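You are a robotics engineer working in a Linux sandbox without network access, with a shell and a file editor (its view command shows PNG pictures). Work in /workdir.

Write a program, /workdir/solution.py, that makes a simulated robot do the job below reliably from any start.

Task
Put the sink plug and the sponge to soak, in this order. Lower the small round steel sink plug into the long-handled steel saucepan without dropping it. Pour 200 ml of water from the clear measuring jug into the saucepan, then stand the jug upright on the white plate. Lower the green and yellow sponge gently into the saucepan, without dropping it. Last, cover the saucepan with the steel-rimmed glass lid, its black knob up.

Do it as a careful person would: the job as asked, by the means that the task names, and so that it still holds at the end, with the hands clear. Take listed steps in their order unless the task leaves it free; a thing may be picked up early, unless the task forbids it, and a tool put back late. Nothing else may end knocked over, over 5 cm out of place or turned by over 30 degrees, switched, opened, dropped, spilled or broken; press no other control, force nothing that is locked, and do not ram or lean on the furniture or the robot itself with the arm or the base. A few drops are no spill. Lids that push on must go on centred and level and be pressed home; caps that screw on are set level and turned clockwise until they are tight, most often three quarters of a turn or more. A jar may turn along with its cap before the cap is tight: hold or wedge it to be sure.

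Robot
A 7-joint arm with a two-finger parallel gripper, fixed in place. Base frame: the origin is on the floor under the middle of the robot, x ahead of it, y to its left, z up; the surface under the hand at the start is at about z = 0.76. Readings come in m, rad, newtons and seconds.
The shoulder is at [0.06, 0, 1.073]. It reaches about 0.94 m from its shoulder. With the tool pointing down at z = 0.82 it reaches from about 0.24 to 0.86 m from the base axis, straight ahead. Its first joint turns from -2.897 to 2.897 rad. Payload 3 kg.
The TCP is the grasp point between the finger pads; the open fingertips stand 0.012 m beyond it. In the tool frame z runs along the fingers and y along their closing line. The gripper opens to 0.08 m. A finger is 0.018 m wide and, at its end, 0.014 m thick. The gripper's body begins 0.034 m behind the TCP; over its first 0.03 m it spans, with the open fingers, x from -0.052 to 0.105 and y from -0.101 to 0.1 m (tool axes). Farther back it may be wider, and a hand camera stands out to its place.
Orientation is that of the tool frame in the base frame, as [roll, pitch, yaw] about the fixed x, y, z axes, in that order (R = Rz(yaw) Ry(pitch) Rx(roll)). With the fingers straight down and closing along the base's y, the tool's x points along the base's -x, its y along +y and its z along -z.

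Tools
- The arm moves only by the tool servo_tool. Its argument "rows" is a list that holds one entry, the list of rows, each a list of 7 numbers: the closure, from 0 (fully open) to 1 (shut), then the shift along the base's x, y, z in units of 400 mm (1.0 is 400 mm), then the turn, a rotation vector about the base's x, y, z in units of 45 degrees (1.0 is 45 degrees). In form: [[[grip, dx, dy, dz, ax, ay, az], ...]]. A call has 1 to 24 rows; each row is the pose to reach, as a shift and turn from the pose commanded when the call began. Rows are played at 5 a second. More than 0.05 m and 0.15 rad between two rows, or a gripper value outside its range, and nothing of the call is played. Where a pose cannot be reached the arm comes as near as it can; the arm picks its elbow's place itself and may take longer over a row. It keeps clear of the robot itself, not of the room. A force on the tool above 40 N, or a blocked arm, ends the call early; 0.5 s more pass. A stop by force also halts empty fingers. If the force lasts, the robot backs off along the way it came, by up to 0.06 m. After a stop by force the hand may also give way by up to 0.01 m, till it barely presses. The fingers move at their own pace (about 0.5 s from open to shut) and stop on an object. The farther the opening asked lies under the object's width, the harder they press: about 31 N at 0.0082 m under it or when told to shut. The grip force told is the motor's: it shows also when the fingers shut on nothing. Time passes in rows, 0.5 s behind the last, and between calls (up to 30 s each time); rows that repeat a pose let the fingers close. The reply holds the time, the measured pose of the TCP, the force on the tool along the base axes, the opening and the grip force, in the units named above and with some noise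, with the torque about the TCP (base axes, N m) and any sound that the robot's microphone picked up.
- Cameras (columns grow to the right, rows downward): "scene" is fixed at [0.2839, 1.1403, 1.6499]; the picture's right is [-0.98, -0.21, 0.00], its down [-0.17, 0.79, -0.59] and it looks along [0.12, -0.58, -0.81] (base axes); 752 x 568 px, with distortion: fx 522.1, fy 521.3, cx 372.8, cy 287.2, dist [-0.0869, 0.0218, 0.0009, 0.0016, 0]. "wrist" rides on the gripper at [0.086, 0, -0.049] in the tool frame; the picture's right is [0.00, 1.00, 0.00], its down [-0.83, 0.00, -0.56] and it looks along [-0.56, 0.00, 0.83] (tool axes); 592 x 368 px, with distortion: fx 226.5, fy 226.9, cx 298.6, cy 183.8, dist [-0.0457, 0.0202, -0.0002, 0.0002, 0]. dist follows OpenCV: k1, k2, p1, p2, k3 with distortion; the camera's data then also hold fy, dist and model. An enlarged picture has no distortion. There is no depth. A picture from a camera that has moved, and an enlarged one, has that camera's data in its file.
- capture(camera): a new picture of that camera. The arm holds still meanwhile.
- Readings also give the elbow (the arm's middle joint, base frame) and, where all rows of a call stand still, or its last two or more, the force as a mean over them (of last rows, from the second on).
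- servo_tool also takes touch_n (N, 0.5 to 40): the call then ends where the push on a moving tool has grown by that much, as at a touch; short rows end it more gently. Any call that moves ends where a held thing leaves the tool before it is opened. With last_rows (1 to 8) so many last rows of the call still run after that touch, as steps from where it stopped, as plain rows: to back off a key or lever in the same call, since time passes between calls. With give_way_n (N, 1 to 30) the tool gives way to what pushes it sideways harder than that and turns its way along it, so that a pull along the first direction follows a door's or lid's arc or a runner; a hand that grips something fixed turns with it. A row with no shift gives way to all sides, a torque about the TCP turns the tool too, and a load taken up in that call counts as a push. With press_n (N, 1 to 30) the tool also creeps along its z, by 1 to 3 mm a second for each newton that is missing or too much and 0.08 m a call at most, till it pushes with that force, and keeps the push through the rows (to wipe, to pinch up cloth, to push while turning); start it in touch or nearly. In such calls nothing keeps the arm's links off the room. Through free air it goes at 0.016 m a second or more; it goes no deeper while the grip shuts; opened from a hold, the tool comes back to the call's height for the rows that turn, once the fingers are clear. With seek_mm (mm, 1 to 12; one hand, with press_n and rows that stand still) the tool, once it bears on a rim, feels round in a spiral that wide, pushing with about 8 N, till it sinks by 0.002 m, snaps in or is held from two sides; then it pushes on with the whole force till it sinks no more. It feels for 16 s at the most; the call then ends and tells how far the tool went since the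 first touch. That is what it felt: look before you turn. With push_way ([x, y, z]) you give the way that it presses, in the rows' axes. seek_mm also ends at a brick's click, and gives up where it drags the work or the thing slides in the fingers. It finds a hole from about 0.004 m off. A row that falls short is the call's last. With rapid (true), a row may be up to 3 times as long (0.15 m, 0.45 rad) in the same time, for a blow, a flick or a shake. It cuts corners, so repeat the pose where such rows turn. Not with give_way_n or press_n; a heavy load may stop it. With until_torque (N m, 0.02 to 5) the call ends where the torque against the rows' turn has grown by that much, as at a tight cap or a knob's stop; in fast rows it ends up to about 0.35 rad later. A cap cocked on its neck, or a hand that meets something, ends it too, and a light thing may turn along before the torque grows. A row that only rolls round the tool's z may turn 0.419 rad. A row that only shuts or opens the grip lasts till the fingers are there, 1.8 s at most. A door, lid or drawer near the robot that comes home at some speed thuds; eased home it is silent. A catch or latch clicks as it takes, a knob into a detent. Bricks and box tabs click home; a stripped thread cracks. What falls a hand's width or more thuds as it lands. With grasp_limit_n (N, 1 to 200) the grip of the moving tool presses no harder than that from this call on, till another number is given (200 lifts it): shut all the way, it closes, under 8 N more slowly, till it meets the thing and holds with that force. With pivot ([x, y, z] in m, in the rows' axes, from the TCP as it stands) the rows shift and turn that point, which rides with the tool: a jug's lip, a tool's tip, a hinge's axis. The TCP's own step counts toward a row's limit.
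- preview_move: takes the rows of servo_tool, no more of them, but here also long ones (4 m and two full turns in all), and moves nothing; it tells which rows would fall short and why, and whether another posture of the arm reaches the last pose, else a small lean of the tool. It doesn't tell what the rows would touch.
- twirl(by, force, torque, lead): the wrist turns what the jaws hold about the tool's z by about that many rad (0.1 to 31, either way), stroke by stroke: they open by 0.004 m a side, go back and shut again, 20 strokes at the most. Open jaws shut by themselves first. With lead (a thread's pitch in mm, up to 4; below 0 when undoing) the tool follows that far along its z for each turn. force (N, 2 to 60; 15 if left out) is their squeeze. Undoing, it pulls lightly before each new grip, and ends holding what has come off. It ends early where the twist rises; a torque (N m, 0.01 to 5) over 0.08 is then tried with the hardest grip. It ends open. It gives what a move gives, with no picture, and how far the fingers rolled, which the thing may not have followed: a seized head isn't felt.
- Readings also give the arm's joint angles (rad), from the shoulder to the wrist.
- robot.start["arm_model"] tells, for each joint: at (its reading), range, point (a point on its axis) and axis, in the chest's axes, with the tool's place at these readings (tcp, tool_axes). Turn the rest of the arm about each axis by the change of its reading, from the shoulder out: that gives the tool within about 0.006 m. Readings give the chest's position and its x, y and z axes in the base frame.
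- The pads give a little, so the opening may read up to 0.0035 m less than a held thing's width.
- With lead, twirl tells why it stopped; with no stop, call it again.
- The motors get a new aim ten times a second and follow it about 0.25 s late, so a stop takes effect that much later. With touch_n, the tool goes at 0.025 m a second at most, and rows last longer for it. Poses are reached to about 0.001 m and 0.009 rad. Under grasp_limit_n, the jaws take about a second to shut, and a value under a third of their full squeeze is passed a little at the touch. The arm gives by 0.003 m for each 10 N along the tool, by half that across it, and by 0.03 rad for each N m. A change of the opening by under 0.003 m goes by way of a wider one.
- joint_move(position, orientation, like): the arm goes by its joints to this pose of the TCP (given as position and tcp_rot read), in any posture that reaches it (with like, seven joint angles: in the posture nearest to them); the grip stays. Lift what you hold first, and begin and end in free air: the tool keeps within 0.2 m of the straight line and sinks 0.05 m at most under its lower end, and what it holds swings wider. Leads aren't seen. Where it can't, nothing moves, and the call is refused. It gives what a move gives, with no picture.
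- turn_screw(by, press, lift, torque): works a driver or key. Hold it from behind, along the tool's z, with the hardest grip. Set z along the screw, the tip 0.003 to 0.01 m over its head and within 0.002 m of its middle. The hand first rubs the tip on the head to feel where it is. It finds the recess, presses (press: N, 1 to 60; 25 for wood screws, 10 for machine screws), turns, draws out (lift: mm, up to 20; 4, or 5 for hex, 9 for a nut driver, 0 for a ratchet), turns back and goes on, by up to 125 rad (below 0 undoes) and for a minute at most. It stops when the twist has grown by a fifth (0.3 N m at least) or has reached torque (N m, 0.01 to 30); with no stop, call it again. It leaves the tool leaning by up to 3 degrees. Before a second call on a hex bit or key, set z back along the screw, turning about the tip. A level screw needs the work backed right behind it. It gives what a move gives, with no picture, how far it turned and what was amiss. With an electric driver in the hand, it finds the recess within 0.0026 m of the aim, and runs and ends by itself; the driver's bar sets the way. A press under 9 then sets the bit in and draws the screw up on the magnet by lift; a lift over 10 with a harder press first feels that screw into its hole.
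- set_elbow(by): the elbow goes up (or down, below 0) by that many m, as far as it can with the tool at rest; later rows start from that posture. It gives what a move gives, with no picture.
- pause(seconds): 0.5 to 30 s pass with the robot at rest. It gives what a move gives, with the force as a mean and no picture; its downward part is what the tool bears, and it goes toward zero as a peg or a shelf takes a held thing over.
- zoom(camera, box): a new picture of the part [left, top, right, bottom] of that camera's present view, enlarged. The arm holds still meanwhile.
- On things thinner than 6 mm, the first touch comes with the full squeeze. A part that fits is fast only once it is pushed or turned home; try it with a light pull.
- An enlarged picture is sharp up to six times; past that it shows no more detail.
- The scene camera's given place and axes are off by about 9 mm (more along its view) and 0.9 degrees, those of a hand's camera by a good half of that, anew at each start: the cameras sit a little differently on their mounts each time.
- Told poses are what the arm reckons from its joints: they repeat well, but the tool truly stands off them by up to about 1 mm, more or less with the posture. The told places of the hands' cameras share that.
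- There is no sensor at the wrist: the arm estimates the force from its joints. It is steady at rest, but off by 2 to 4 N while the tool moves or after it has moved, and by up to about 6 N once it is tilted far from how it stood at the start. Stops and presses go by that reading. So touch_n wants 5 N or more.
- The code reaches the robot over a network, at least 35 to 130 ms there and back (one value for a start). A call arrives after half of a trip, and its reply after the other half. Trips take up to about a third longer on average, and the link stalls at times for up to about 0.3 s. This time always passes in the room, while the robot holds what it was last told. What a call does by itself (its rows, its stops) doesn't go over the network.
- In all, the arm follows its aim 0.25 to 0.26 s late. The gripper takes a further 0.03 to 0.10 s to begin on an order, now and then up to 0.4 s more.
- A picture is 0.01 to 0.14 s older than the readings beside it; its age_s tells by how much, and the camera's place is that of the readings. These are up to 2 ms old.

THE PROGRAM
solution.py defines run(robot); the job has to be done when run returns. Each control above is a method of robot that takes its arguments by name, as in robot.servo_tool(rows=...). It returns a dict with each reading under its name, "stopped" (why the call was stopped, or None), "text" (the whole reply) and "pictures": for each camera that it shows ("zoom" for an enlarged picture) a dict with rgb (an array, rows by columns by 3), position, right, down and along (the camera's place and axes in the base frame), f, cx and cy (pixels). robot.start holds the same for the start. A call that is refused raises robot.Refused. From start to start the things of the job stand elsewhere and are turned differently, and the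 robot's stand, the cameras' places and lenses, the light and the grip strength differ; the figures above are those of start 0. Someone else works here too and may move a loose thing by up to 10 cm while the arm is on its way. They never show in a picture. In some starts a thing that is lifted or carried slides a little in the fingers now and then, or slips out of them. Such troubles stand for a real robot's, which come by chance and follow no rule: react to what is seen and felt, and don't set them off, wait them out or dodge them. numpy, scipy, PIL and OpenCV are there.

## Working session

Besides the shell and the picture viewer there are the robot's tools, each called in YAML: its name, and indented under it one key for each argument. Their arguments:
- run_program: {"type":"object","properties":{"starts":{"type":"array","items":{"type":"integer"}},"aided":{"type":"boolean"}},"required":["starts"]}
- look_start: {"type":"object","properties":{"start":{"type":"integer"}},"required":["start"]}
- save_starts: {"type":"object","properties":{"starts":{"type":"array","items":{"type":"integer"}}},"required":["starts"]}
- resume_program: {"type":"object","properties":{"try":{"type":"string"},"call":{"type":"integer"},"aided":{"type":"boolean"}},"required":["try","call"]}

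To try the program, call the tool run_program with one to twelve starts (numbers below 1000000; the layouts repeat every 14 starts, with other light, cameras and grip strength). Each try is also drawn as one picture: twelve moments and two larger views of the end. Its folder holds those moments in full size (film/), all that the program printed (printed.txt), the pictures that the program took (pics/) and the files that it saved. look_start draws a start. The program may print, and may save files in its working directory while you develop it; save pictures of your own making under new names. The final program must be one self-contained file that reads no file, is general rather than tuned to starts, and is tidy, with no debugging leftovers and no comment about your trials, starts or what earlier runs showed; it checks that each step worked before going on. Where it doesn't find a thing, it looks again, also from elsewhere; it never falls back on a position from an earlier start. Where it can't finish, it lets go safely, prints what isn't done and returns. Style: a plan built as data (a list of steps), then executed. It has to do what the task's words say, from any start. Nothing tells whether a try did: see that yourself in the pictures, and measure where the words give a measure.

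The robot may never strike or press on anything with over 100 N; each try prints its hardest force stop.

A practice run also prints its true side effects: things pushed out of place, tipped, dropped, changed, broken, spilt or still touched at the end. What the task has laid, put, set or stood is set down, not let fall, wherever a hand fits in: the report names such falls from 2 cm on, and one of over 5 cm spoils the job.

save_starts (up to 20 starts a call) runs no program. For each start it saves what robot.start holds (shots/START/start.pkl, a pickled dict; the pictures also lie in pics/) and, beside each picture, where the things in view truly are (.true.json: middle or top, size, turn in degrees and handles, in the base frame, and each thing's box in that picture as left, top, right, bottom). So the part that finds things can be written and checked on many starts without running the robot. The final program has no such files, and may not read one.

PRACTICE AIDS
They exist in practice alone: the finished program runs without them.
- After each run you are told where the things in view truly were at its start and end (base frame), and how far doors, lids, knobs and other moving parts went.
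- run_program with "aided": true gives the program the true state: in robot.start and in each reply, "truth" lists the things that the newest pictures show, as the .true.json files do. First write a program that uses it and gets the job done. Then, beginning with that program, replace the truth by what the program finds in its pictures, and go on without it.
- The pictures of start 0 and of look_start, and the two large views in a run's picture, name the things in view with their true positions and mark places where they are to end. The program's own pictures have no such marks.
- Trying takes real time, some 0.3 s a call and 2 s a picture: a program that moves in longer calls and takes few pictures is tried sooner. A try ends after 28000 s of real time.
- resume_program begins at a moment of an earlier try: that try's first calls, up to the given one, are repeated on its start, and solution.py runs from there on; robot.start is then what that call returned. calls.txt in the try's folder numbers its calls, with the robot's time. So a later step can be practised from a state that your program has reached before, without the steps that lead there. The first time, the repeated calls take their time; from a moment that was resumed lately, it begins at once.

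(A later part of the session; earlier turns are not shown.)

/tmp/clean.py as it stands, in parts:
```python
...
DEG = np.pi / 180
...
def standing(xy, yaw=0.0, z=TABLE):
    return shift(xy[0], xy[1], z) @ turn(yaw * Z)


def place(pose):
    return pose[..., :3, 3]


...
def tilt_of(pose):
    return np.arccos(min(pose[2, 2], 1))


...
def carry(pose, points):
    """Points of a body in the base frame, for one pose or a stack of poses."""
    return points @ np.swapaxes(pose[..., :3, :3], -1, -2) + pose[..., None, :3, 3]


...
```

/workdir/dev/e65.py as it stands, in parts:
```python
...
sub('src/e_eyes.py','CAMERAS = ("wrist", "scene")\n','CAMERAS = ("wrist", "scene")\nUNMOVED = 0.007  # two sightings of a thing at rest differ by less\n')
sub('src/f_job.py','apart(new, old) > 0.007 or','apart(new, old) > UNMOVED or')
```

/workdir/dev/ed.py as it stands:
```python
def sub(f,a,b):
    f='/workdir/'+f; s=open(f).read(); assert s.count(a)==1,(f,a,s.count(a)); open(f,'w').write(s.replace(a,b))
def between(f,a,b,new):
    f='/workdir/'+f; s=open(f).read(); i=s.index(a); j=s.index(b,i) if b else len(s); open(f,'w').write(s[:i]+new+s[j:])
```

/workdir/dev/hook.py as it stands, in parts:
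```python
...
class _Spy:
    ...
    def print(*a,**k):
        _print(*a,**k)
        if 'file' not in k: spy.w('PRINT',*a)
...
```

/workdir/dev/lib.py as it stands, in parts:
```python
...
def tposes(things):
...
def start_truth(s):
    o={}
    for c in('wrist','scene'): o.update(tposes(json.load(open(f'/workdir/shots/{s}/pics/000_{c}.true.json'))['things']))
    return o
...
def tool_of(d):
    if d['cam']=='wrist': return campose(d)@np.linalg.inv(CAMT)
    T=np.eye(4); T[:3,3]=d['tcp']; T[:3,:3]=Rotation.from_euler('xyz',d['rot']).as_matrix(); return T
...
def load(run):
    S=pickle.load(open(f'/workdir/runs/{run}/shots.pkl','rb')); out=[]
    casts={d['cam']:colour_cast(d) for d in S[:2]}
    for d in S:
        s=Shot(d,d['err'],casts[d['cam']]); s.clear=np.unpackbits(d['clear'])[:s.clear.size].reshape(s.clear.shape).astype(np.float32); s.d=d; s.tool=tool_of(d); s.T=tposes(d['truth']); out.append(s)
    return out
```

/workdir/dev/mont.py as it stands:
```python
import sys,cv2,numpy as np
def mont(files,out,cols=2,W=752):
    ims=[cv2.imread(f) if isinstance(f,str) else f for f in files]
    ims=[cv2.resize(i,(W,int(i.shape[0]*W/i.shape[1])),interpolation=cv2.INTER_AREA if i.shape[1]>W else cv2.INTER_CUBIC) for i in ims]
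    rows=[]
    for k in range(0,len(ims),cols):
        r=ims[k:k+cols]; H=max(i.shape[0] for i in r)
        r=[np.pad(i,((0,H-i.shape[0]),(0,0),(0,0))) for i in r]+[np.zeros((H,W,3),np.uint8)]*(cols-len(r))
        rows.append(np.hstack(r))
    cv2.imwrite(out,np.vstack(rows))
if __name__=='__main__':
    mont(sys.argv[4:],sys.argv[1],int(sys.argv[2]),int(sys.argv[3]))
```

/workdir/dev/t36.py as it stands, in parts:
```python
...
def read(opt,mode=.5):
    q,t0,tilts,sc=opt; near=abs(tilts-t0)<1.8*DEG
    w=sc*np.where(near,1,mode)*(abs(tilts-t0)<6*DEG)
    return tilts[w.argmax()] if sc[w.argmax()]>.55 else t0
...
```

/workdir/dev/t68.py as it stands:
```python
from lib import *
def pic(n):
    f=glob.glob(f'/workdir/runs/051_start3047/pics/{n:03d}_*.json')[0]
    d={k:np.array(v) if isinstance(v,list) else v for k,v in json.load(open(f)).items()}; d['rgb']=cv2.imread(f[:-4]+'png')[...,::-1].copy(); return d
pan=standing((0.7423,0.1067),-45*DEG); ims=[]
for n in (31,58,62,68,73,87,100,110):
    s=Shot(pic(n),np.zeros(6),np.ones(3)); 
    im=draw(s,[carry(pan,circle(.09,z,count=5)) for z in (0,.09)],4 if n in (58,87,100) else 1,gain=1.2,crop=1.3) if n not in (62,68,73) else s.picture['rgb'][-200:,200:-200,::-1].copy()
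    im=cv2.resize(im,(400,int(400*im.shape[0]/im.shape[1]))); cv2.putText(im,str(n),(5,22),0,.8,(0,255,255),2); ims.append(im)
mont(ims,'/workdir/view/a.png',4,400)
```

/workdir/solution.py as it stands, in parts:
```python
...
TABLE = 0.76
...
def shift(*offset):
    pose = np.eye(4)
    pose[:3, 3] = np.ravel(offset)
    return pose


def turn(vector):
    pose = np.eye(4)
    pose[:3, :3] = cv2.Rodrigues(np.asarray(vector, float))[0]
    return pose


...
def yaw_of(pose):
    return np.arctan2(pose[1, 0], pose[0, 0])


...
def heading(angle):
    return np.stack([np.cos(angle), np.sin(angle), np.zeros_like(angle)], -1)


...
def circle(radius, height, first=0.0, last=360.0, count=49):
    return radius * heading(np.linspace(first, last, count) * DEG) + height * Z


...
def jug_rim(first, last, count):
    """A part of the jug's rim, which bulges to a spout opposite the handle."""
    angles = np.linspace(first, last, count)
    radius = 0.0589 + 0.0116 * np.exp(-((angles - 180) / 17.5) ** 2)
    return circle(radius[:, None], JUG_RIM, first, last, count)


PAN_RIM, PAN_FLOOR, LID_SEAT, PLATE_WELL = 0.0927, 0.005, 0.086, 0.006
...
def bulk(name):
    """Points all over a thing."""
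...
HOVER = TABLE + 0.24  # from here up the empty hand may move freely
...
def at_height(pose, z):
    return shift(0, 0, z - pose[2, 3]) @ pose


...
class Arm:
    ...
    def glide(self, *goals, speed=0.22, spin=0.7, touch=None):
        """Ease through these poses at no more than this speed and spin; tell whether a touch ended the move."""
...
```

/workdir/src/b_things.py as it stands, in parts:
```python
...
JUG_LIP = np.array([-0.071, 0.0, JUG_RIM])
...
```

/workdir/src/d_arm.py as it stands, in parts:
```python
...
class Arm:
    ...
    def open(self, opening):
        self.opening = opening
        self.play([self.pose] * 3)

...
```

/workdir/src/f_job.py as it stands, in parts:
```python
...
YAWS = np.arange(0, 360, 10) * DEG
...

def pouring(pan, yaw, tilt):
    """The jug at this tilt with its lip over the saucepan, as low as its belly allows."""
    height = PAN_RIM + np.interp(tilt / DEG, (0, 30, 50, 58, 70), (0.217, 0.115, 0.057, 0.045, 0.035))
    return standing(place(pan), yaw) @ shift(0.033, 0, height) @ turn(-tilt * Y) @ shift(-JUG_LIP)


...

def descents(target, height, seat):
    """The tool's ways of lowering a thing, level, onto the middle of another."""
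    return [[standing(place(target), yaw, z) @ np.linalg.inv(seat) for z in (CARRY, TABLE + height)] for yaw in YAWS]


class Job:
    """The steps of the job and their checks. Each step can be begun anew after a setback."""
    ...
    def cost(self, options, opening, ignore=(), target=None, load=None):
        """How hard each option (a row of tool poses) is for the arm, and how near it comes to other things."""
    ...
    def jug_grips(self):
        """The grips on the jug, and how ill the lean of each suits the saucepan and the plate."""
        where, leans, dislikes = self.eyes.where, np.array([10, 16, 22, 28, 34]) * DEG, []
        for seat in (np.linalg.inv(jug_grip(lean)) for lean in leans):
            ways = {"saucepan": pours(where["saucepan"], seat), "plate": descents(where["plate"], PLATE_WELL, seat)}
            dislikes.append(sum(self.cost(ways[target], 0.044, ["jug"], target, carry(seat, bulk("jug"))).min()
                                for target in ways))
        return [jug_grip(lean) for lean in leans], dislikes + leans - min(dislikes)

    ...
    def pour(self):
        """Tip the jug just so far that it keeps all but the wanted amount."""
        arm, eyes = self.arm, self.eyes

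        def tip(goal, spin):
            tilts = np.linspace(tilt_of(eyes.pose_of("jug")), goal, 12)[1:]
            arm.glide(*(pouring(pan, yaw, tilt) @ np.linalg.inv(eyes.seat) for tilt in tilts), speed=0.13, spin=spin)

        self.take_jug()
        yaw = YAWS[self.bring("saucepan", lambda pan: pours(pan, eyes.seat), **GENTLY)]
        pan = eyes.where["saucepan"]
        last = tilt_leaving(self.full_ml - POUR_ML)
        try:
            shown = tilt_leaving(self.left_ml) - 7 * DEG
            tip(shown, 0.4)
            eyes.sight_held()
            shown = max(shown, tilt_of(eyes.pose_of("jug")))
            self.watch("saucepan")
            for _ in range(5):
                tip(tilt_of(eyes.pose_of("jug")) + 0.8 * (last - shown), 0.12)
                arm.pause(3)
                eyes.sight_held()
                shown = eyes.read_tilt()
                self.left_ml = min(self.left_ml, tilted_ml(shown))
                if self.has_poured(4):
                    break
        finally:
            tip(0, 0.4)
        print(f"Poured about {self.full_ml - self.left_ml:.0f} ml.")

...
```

resume_program:
  try: "051_start3047"
  call: 54
  aided: true

```text
start 3047: the program ran to its end; ended at 106 s after 5 calls; force stops 0; side effects: measuring jug tipped; measuring jug is still touched; picture: runs/059_start3047/film.png
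truly, at the start (base frame, m): plug middle [0.546, -0.065, 0.773], turned -149.0 degrees; saucepan middle [0.801, 0.048, 0.809], turned -45.0 degrees; measuring jug middle [0.632, 0.244, 0.832], turned -45.0 degrees; side plate middle [0.783, 0.359, 0.77], turned -41.0 degrees; sponge middle [0.433, 0.071, 0.776]; saucepan lid middle [0.815, -0.276, 0.789], turned -41.0 degrees; storage jar lid middle [0.509, 0.361, 0.894], turned -33.0 degrees; storage jar middle [0.509, 0.361, 0.829], turned -33.0 degrees
truly, at the end (base frame, m): plug middle [0.7, 0.089, 0.778], turned -124.0 degrees; saucepan middle [0.801, 0.048, 0.809], turned -45.0 degrees; measuring jug middle [0.713, -0.017, 0.956], turned -93.0 degrees; side plate middle [0.783, 0.359, 0.77], turned -41.0 degrees; sponge middle [0.433, 0.071, 0.776]; saucepan lid middle [0.815, -0.276, 0.789], turned -41.0 degrees; big grinder jar lid middle [1.002, -0.123, 0.78], turned -25.0 degrees; big grinder jar middle [1.044, 0.158, 0.833], turned -45.0 degrees; storage jar lid middle [0.509, 0.361, 0.894], turned -33.0 degrees; storage jar middle [0.509, 0.361, 0.829], turned -33.0 degrees
tip [([0.7, 0.089, 0.778], 0)]
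pause [([0.7, 0.089, 0.778], 0)]
```

```bash
cd /workdir && cat src/*.py > solution.py; md5sum solution.py runs/051_start3047/solution.py
```

```text
fa11908c2ac0686a425cb6bdf1c37dca  solution.py
fa11908c2ac0686a425cb6bdf1c37dca  runs/051_start3047/solution.py
```

run_program:
  starts: [3052,3054,3057,3060,3061,3062,3075]

```text
start 3052: the program ran to its end; ended at 227 s after 133 calls; force stops 0; side effects: none; picture: runs/060_start3052/film.png
truly, at the start (base frame, m): plug middle [0.554, 0.335, 0.773], turned -164.0 degrees; saucepan middle [0.483, 0.6, 0.809], turned 0.0 degrees; measuring jug middle [0.171, 0.427, 0.832], turned 133.0 degrees; side plate middle [0.25, 0.84, 0.77], turned 0.0 degrees; sponge middle [0.443, 0.371, 0.776]; saucepan lid middle [0.753, 0.366, 0.789], turned -99.0 degrees
truly, at the end (base frame, m): saucepan middle [0.483, 0.6, 0.809], turned 0.0 degrees; measuring jug middle [0.249, 0.823, 0.839], turned -101.0 degrees; side plate middle [0.25, 0.84, 0.77], turned 0.0 degrees; sponge middle [0.4, 0.592, 0.797]; saucepan lid middle [0.4, 0.599, 0.876], turned -70.0 degrees; storage jar lid middle [0.055, 0.615, 0.894], turned 12.0 degrees; big grinder jar middle [0.577, 0.85, 0.833], turned 0.0 degrees; storage jar middle [0.055, 0.615, 0.829], turned 12.0 degrees
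truly, parts that move: dial turns from 0 (shut) to 355 (open) degrees: 0 at the start, 0 to 0 on the way, 0 at the end; mixer speed dial turns from 0 (shut) to 120 (open) degrees: 0 at the start, 0 to 0 on the way, 0 at the end; mixer pulse button slides from 0 (shut) to 4 (open) mm: -0 at the start, -0 to -0 on the way, -0 at the end
The jug holds about 296 ml.
Poured about 201 ml.
All steps are done.

start 3054: the program ran to its end; ended at 213 s after 124 calls; force stops 0; side effects: none; picture: runs/060_start3054/film.png
truly, at the start (base frame, m): plug middle [0.238, 0.295, 0.773], turned -5.0 degrees; saucepan middle [0.533, 0.55, 0.809], turned 0.0 degrees; measuring jug middle [0.275, 0.57, 0.832], turned 0.0 degrees; side plate middle [0.34, 0.76, 0.77], turned 179.0 degrees; sponge middle [0.133, 0.393, 0.776]; saucepan lid middle [0.863, 0.319, 0.789], turned -141.0 degrees
truly, at the end (base frame, m): saucepan middle [0.533, 0.55, 0.809], turned 0.0 degrees; measuring jug middle [0.348, 0.747, 0.839], turned -59.0 degrees; side plate middle [0.34, 0.76, 0.77], turned 179.0 degrees; sponge middle [0.448, 0.545, 0.797]; saucepan lid middle [0.45, 0.551, 0.875], turned -111.0 degrees; storage jar lid middle [0.105, 0.565, 0.894], turned 12.0 degrees; big grinder jar middle [0.627, 0.8, 0.833], turned 0.0 degrees; storage jar middle [0.105, 0.565, 0.829], turned 12.0 degrees
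truly, parts that move: kitchen scale tare button slides from 0 (shut) to 2 (open) mm: -0 at the start, -0 to -0 on the way, -0 at the end; dial turns from 0 (shut) to 355 (open) degrees: 0 at the start, 0 to 0 on the way, 0 at the end; mixer speed dial turns from 0 (shut) to 120 (open) degrees: 0 at the start, 0 to 0 on the way, 0 at the end; mixer pulse button slides from 0 (shut) to 4 (open) mm: -0 at the start, -0 to -0 on the way, -0 at the end
The jug holds about 299 ml.
Poured about 198 ml.
All steps are done.

start 3057: the program ran to its end; ended at 215 s after 135 calls; force stops 0; side effects: none; picture: runs/060_start3057/film.png
truly, at the start (base frame, m): plug middle [0.562, -0.057, 0.773], turned -39.0 degrees; saucepan middle [0.766, 0.083, 0.809], turned -45.0 degrees; measuring jug middle [0.597, 0.28, 0.832], turned -45.0 degrees; side plate middle [0.771, 0.417, 0.77], turned -45.0 degrees; sponge middle [0.339, 0.221, 0.776]; saucepan lid middle [0.808, -0.262, 0.789], turned 48.0 degrees; storage jar lid middle [0.474, 0.396, 0.894], turned -33.0 degrees; storage jar middle [0.474, 0.396, 0.829], turned -33.0 degrees
truly, at the end (base frame, m): saucepan middle [0.766, 0.083, 0.809], turned -45.0 degrees; measuring jug middle [0.767, 0.402, 0.839], turned -110.0 degrees; side plate middle [0.771, 0.417, 0.77], turned -45.0 degrees; sponge middle [0.702, 0.134, 0.798]; saucepan lid middle [0.707, 0.143, 0.876], turned 68.0 degrees; storage jar lid middle [0.474, 0.396, 0.894], turned -33.0 degrees; big grinder jar middle [1.009, 0.193, 0.833], turned -45.0 degrees; storage jar middle [0.474, 0.396, 0.829], turned -33.0 degrees
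truly, parts that move: kitchen scale tare button slides from 0 (shut) to 2 (open) mm: -0 at the start, -0 to -0 on the way, -0 at the end; dial turns from 0 (shut) to 355 (open) degrees: 0 at the start, 0 to 0 on the way, 0 at the end; mixer speed dial turns from 0 (shut) to 120 (open) degrees: 0 at the start, 0 to 0 on the way, 0 at the end; mixer pulse button slides from 0 (shut) to 4 (open) mm: -0 at the start, -0 to -0 on the way, -0 at the end
The jug holds about 298 ml.
Poured about 199 ml.
Setback in 'cover the saucepan with the lid': the lid is not where the hand went.
Setback in 'cover the saucepan with the lid': the lid is not where the hand went.
All steps are done.

start 3060: the program ran to its end; ended at 201 s after 124 calls; force stops 0; side effects: none; picture: runs/060_start3060/film.png
truly, at the start (base frame, m): plug middle [0.348, -0.471, 0.773], turned 23.0 degrees; saucepan middle [0.6, -0.433, 0.809], turned -90.0 degrees; measuring jug middle [0.62, -0.175, 0.832], turned -90.0 degrees; side plate middle [0.811, -0.235, 0.77], turned 92.0 degrees; sponge middle [0.314, -0.225, 0.776]; saucepan lid middle [0.352, -0.754, 0.789], turned 4.0 degrees
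truly, at the end (base frame, m): plug middle [0.558, -0.333, 0.778], turned 43.0 degrees; saucepan middle [0.6, -0.433, 0.809], turned -90.0 degrees; measuring jug middle [0.805, -0.253, 0.839], turned -126.0 degrees; side plate middle [0.811, -0.235, 0.77], turned 92.0 degrees; sponge middle [0.594, -0.353, 0.797]; saucepan lid middle [0.599, -0.351, 0.876], turned 43.0 degrees; storage jar lid middle [0.615, -0.005, 0.894], turned -78.0 degrees; big grinder jar middle [0.85, -0.527, 0.833], turned -90.0 degrees; storage jar middle [0.615, -0.005, 0.829], turned -78.0 degrees
truly, parts that move: dial turns from 0 (shut) to 355 (open) degrees: 0 at the start, 0 to 0 on the way, 0 at the end; mixer speed dial turns from 0 (shut) to 120 (open) degrees: 0 at the start, 0 to 0 on the way, 0 at the end; mixer pulse button slides from 0 (shut) to 4 (open) mm: -0 at the start, -0 to -0 on the way, -0 at the end
The jug holds about 302 ml.
Poured about 197 ml.
All steps are done.

start 3061: the program ran to its end; ended at 205 s after 125 calls; force stops 0; side effects: none; picture: runs/060_start3061/film.png
truly, at the start (base frame, m): plug middle [0.546, -0.065, 0.773], turned -149.0 degrees; saucepan middle [0.801, 0.048, 0.809], turned -45.0 degrees; measuring jug middle [0.632, 0.244, 0.832], turned -45.0 degrees; side plate middle [0.783, 0.359, 0.77], turned -41.0 degrees; sponge middle [0.433, 0.071, 0.776]; saucepan lid middle [0.815, -0.276, 0.789], turned -41.0 degrees; storage jar lid middle [0.509, 0.361, 0.894], turned -33.0 degrees
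truly, at the end (base frame, m): plug middle [0.76, 0.123, 0.778], turned -43.0 degrees; saucepan middle [0.801, 0.048, 0.809], turned -45.0 degrees; measuring jug middle [0.78, 0.344, 0.839], turned -101.0 degrees; side plate middle [0.783, 0.359, 0.77], turned -41.0 degrees; sponge middle [0.74, 0.102, 0.808]; saucepan lid middle [0.743, 0.106, 0.875], turned -8.0 degrees; storage jar lid middle [0.509, 0.361, 0.894], turned -33.0 degrees; big grinder jar middle [1.044, 0.158, 0.833], turned -45.0 degrees; storage jar middle [0.509, 0.361, 0.829], turned -33.0 degrees
truly, parts that move: dial turns from 0 (shut) to 355 (open) degrees: 0 at the start, 0 to 0 on the way, 0 at the end; mixer speed dial turns from 0 (shut) to 120 (open) degrees: 0 at the start, 0 to 0 on the way, 0 at the end
The jug holds about 300 ml.
Poured about 198 ml.
All steps are done.

start 3062: the program ran to its end; ended at 223 s after 137 calls; force stops 0; side effects: none; picture: runs/060_start3062/film.png
truly, at the start (base frame, m): plug middle [0.523, -0.018, 0.773], turned -67.0 degrees; saucepan middle [0.731, 0.118, 0.809], turned -45.0 degrees; measuring jug middle [0.51, 0.289, 0.832], turned -125.0 degrees; side plate middle [0.702, 0.47, 0.77], turned -137.0 degrees; sponge middle [0.293, 0.228, 0.776]; saucepan lid middle [0.845, -0.26, 0.789], turned 135.0 degrees; storage jar lid middle [0.438, 0.431, 0.894], turned -33.0 degrees; storage jar middle [0.438, 0.431, 0.829], turned -33.0 degrees; spoon middle [0.375, 0.523, 0.769], turned 49.0 degrees; teaspoon middle [0.322, 0.562, 0.767], turned 42.0 degrees
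truly, at the end (base frame, m): saucepan middle [0.731, 0.118, 0.809], turned -45.0 degrees; measuring jug middle [0.7, 0.456, 0.839], turned -100.0 degrees; side plate middle [0.702, 0.47, 0.77], turned -137.0 degrees; sponge middle [0.666, 0.176, 0.797]; saucepan lid middle [0.672, 0.176, 0.875], turned 168.0 degrees; storage jar lid middle [0.438, 0.431, 0.894], turned -33.0 degrees; big grinder jar middle [0.973, 0.229, 0.833], turned -45.0 degrees; storage jar middle [0.438, 0.431, 0.829], turned -33.0 degrees
truly, parts that move: kitchen scale tare button slides from 0 (shut) to 2 (open) mm: -0 at the start, -0 to -0 on the way, -0 at the end; dial turns from 0 (shut) to 355 (open) degrees: 0 at the start, 0 to 0 on the way, 0 at the end; mixer speed dial turns from 0 (shut) to 120 (open) degrees: 0 at the start, 0 to 0 on the way, 0 at the end; mixer pulse button slides from 0 (shut) to 4 (open) mm: -0 at the start, -0 to -0 on the way, -0 at the end
Setback in 'lower the plug into the saucepan': the plug is not where the hand went.
The jug holds about 299 ml.
Poured about 198 ml.
All steps are done.

start 3075: the program ran to its end; ended at 214 s after 130 calls; force stops 0; side effects: none; picture: runs/060_start3075/film.png
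truly, at the start (base frame, m): plug middle [0.546, -0.065, 0.773], turned -149.0 degrees; saucepan middle [0.801, 0.048, 0.809], turned -45.0 degrees; measuring jug middle [0.632, 0.244, 0.832], turned -45.0 degrees; side plate middle [0.783, 0.359, 0.77], turned -41.0 degrees; sponge middle [0.433, 0.071, 0.776]; saucepan lid middle [0.815, -0.276, 0.789], turned -41.0 degrees; storage jar lid middle [0.509, 0.361, 0.894], turned -33.0 degrees; storage jar middle [0.509, 0.361, 0.829], turned -33.0 degrees
truly, at the end (base frame, m): plug middle [0.7, 0.089, 0.778], turned -126.0 degrees; saucepan middle [0.801, 0.048, 0.809], turned -45.0 degrees; measuring jug middle [0.78, 0.344, 0.839], turned -100.0 degrees; side plate middle [0.783, 0.359, 0.77], turned -41.0 degrees; sponge middle [0.738, 0.1, 0.797]; saucepan lid middle [0.743, 0.106, 0.875], turned -8.0 degrees; storage jar lid middle [0.509, 0.361, 0.894], turned -33.0 degrees; big grinder jar middle [1.044, 0.158, 0.833], turned -45.0 degrees; storage jar middle [0.509, 0.361, 0.829], turned -33.0 degrees
truly, parts that move: dial turns from 0 (shut) to 355 (open) degrees: 0 at the start, 0 to 0 on the way, 0 at the end; mixer speed dial turns from 0 (shut) to 120 (open) degrees: 0 at the start, 0 to 0 on the way, 0 at the end
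The jug holds about 299 ml.
Poured about 201 ml.
All steps are done.
```

```bash
cd /workdir/dev && ls ../runs/060_start3061/pics | grep png | sed 's/.png//' | tr '\n' ' ' | cut -c200-; cat > t69.py <<'EOF'
from lib import *
import re,os
rows={}
for f in sorted(glob.glob('/workdir/runs/0[2-4]*/shots.pkl')):
    t=open(f[:-9]+'log.txt').read()
    if 'STEP lower the plug' not in t or 'STEP stand the jug' not in t: continue
    S=pickle.load(open(f,'rb'))
    for d in S:
        if d['held']=='jug' and d['cam']=='scene':
            J=tool_of(d)@d['seat']
            if tilt_of(J)>65*DEG:
                T=tposes(d['truth']); c=standing(place(T['saucepan']),np.arctan2(J[1,1],J[0,1])-np.pi/2); inv=np.linalg.inv(c)
                p=place(inv@T['plug'])[:2]*1000; lip=carry(inv@J,JUG_LIP[None])[0,:2]*1000
                q=place(np.linalg.inv(T['saucepan'])@T['plug'])
                rows.setdefault(int(f.split('start')[1].split('/')[0])%14,[]).append('(%.0f,%.0f|%.0f)'%(*p,np.arctan2(q[1],q[0])/DEG)); break
for k in sorted(rows): print(k,*rows[k])
EOF
python t69.py
```

```text
42_scene 047_zoom 048_zoom 051_wrist 052_scene 054_zoom 055_zoom 056_wrist 058_scene 062_zoom 063_zoom 064_zoom 068_zoom 069_zoom 070_zoom 073_zoom 074_zoom 076_zoom 082_zoom 083_zoom 086_wrist 087_scene 089_wrist 090_scene 097_zoom 099_wrist 100_scene 102_wrist 103_scene 110_wrist 111_scene 113_wrist 114_scene 118_zoom 121_wrist 122_scene 124_wrist 125_scene 131_wrist 132_scene 133_zoom 134_zoom 136_wrist 137_scene 142_zoom 
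0 (10,-44|-118) (8,-44|-119) (9,-46|-118)
1 (10,-45|-117) (11,-43|-117)
2 (9,-43|-118) (9,-42|-118)
3 (10,-44|-118) (8,-44|-119)
4 (30,-34|-129)
5 (18,-42|-112) (16,-42|-115)
6 (8,-43|-119) (9,-43|-118) (10,-44|-118) (11,-43|-117)
7 (10,-43|-117) (8,-44|-119) (9,-43|-118)
8 (9,-45|-119) (10,-44|-118) (9,-45|-119) (10,-44|-118)
9 (16,-43|-115) (17,-42|-113) (17,-42|-113) (17,-42|-113)
10 (35,-30|-125) (36,-29|-124)
11 (9,-43|-118) (10,-43|-117) (9,-45|-119)
12 (8,-44|-119) (10,-45|-117)
13 (9,-43|-118)
```

```bash
cd /workdir/dev && sed -e 's/051_start3047/060_start3061/; s/for n in (31,58,62,68,73,87,100,110)/for n in (58,62,68,73,100,110,118,122)/; s/n in (58,87,100)/n in (58,122,100)/' t68.py > t70.py; rm -f ../view/a.png; python t70.py
```

```text
(no output)
```

View /workdir/view/a.png

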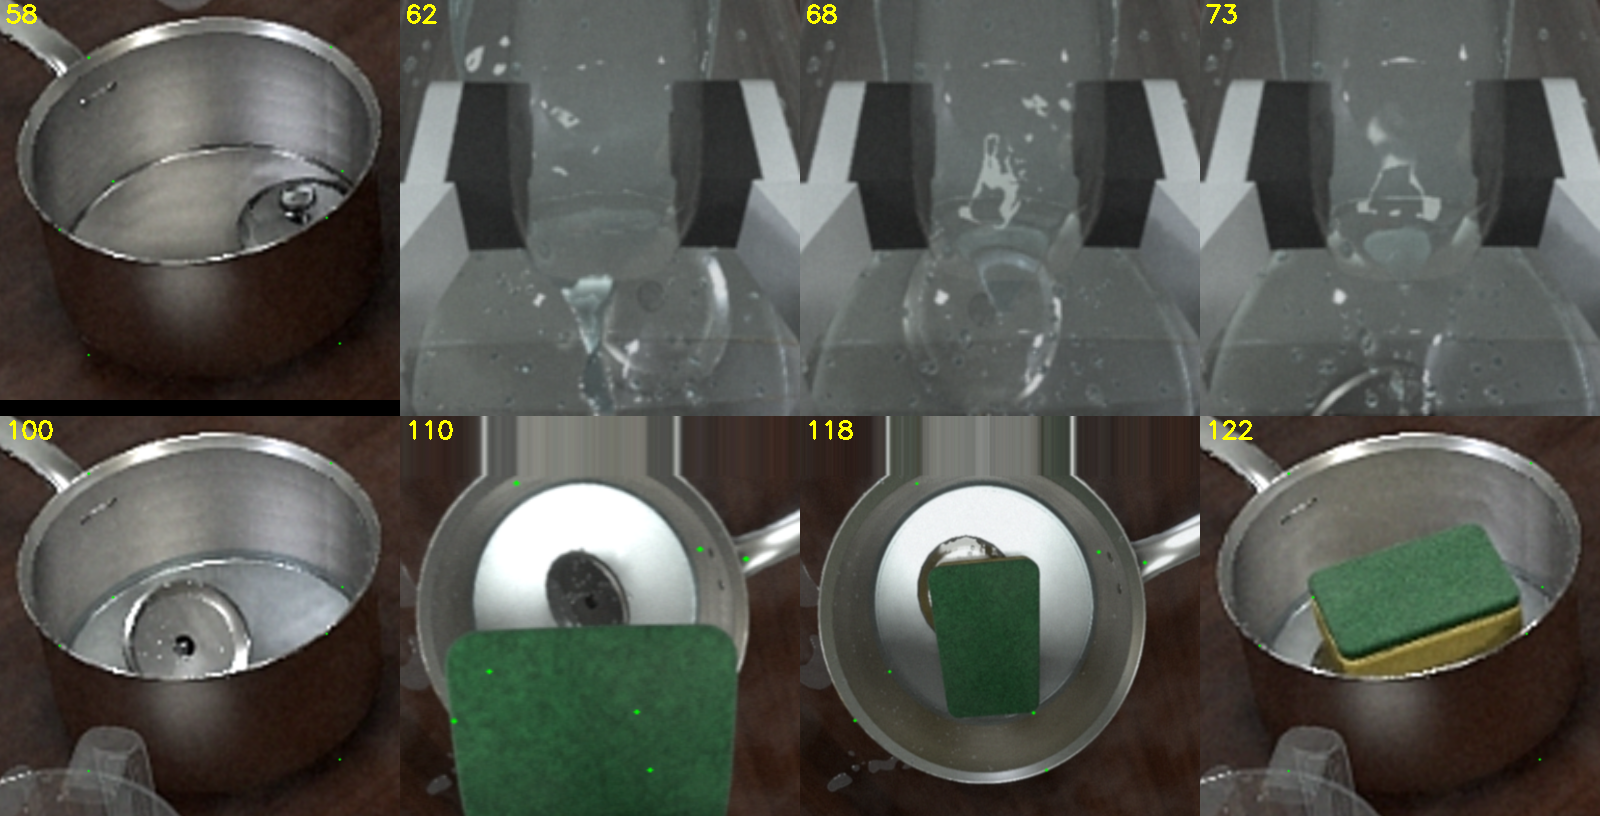

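```bash
cd /workdir/dev && cat > e71.py <<'EOF'
from ed import *
between('src/f_job.py','def pouring(pan','def descents','''def pouring(pan, plug_offset, yaw, tilt):
    """The jug at this tilt with its lip over the saucepan, away from the plug and as low as its belly allows."""
    height = PAN_RIM + np.interp(tilt / DEG, (0, 30, 50, 58, 70), (0.217, 0.115, 0.057, 0.045, 0.035))
    aside = np.copysign(0.028, plug_offset @ heading(yaw - 90 * DEG))
    return standing(place(pan), yaw) @ shift(0.033, aside, height) @ turn(-tilt * Y) @ shift(-JUG_LIP)


def pours(pan, plug_offset, seat):
    """The tool's ways of tipping the jug, from each side of the saucepan."""
    tilts = np.array([0, 30, 50, 76]) * DEG
    return [[pouring(pan, plug_offset, yaw, tilt) @ np.linalg.inv(seat) for tilt in tilts] for yaw in YAWS]


''')
sub('src/f_job.py','''            ways = {"saucepan": pours(where["saucepan"], seat), "plate": descents(where["plate"], PLATE_WELL, seat)}
''','''            ways = {"saucepan": pours(where["saucepan"], self.offsets["plug"], seat),
                    "plate": descents(where["plate"], PLATE_WELL, seat)}
''')
sub('src/f_job.py','''        """Tip the jug just so far that it keeps all but the wanted amount."""
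        arm, eyes = self.arm, self.eyes
''','''        """Tip the jug just so far that it keeps all but the wanted amount."""
        arm, eyes, plug_offset = self.arm, self.eyes, self.offsets["plug"]
''')
sub('src/f_job.py','''            arm.glide(*(pouring(pan, yaw, tilt) @ np.linalg.inv(eyes.seat) for tilt in tilts), speed=0.13, spin=spin)
''','''            path = [pouring(pan, plug_offset, yaw, tilt) @ np.linalg.inv(eyes.seat) for tilt in tilts]
            arm.glide(*path, speed=0.13, spin=spin)
''')
sub('src/f_job.py','pours(pan, eyes.seat)','pours(pan, plug_offset, eyes.seat)')
EOF
python e71.py; cat > t71.py <<'EOF'
from lib import *
from types import SimpleNamespace as NS
jug=np.concatenate([jug_rim(0,360,145),*(circle(0.05+0.062*z,z,count=145) for z in np.linspace(0,.145,30))]); rim=circle(.087,PAN_RIM+TABLE,count=360)
off=np.array([.009,-.044,0])
for t in (0,15,30,40,50,54,58,64,70,76):
    P=pouring(standing((0,0)),off,0.,t*DEG); d=[np.linalg.norm(carry(Q,jug)[:,None]-rim,axis=2).min()*1000 for Q in (shift(0,-.028,0)@P,P)]
    print(t,'old %.0f new %.0f'%tuple(d),end='; ')
print('lip',carry(P,JUG_LIP[None]))
for s in range(14):
    st=pickle.load(open(f'/workdir/shots/{s}/start.pkl','rb')); job=Job(NS(start=st)); T=start_truth(s); T.setdefault('jar',T['saucepan']@shift(-.345,.015,0)); job.eyes.where=T
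    o=0.046*heading(yaw_of(T['saucepan'])-118*DEG); T['plug']=shift(o)@T['saucepan']; job.offsets['plug']=o
    g,dis=job.jug_grips(); opt=[[T['jug']@x,at_height(T['jug']@x,HOVER)] for x in g]; i=(job.cost(opt,.044,['jug'])+dis).argmin(); seat=np.linalg.inv(g[i])
    c=job.cost(pours(T['saucepan'],o,seat),.044,['jug'],'saucepan',carry(seat,bulk('jug'))); y=YAWS[c.argmin()]
    lip=carry(pouring(T['saucepan'],o,y,70*DEG),JUG_LIP[None])[0]
    print(s,'lean',i,'yaw %.0f cost %.2f lip-plug %.0f mm'%(y/DEG,c.min(),1000*np.hypot(*(lip-place(T['plug']))[:2])),'ok yaws',(c<2).sum())
EOF
python t71.py; cd ..; cat src/*.py > solution.py; awk 'length>120' solution.py; ls runs | awk -Fstart '$2%14==9' | tr '\n' ' '
```

```text
0 old 72 new 72; 15 old 32 new 32; 30 old 31 new 33; 40 old 32 new 34; 50 old 26 new 27; 54 old 26 new 28; 58 old 26 new 27; 64 old 28 new 30; 70 old 30 new 31; 76 old 37 new 37; lip [[0.03 0.03 0.89]]
0 lean 0 yaw 310 cost 0.00 lip-plug 72 mm ok yaws 7
1 lean 3 yaw 180 cost 0.18 lip-plug 70 mm ok yaws 7
2 lean 0 yaw 300 cost 0.00 lip-plug 68 mm ok yaws 12
3 lean 2 yaw 160 cost 0.48 lip-plug 78 mm ok yaws 3
4 lean 0 yaw 180 cost 0.00 lip-plug 70 mm ok yaws 15
5 lean 0 yaw 250 cost 0.00 lip-plug 65 mm ok yaws 13
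6 lean 0 yaw 170 cost 0.00 lip-plug 74 mm ok yaws 7
7 lean 0 yaw 290 cost 0.00 lip-plug 62 mm ok yaws 15
8 lean 0 yaw 200 cost 0.00 lip-plug 62 mm ok yaws 16
9 lean 0 yaw 120 cost 0.00 lip-plug 76 mm ok yaws 9
10 lean 0 yaw 260 cost 0.00 lip-plug 70 mm ok yaws 18
11 lean 0 yaw 300 cost 0.00 lip-plug 68 mm ok yaws 15
12 lean 3 yaw 180 cost 0.18 lip-plug 70 mm ok yaws 7
13 lean 3 yaw 310 cost 0.01 lip-plug 72 mm ok yaws 8
005_start9 015_start9 016_start23 019_start37 024_start51 025_start65 026_start51 026_start79 027_start1017 028_start1017 041_start51 042_start51 045_start3019 046_start3019 047_start3019 049_start3033 051_start3047 052_start3047 053_start3047 054_start3047 055_start3047 056_start3047 057_start3047 058_start3047 059_start3047 060_start3061 060_start3075 
```

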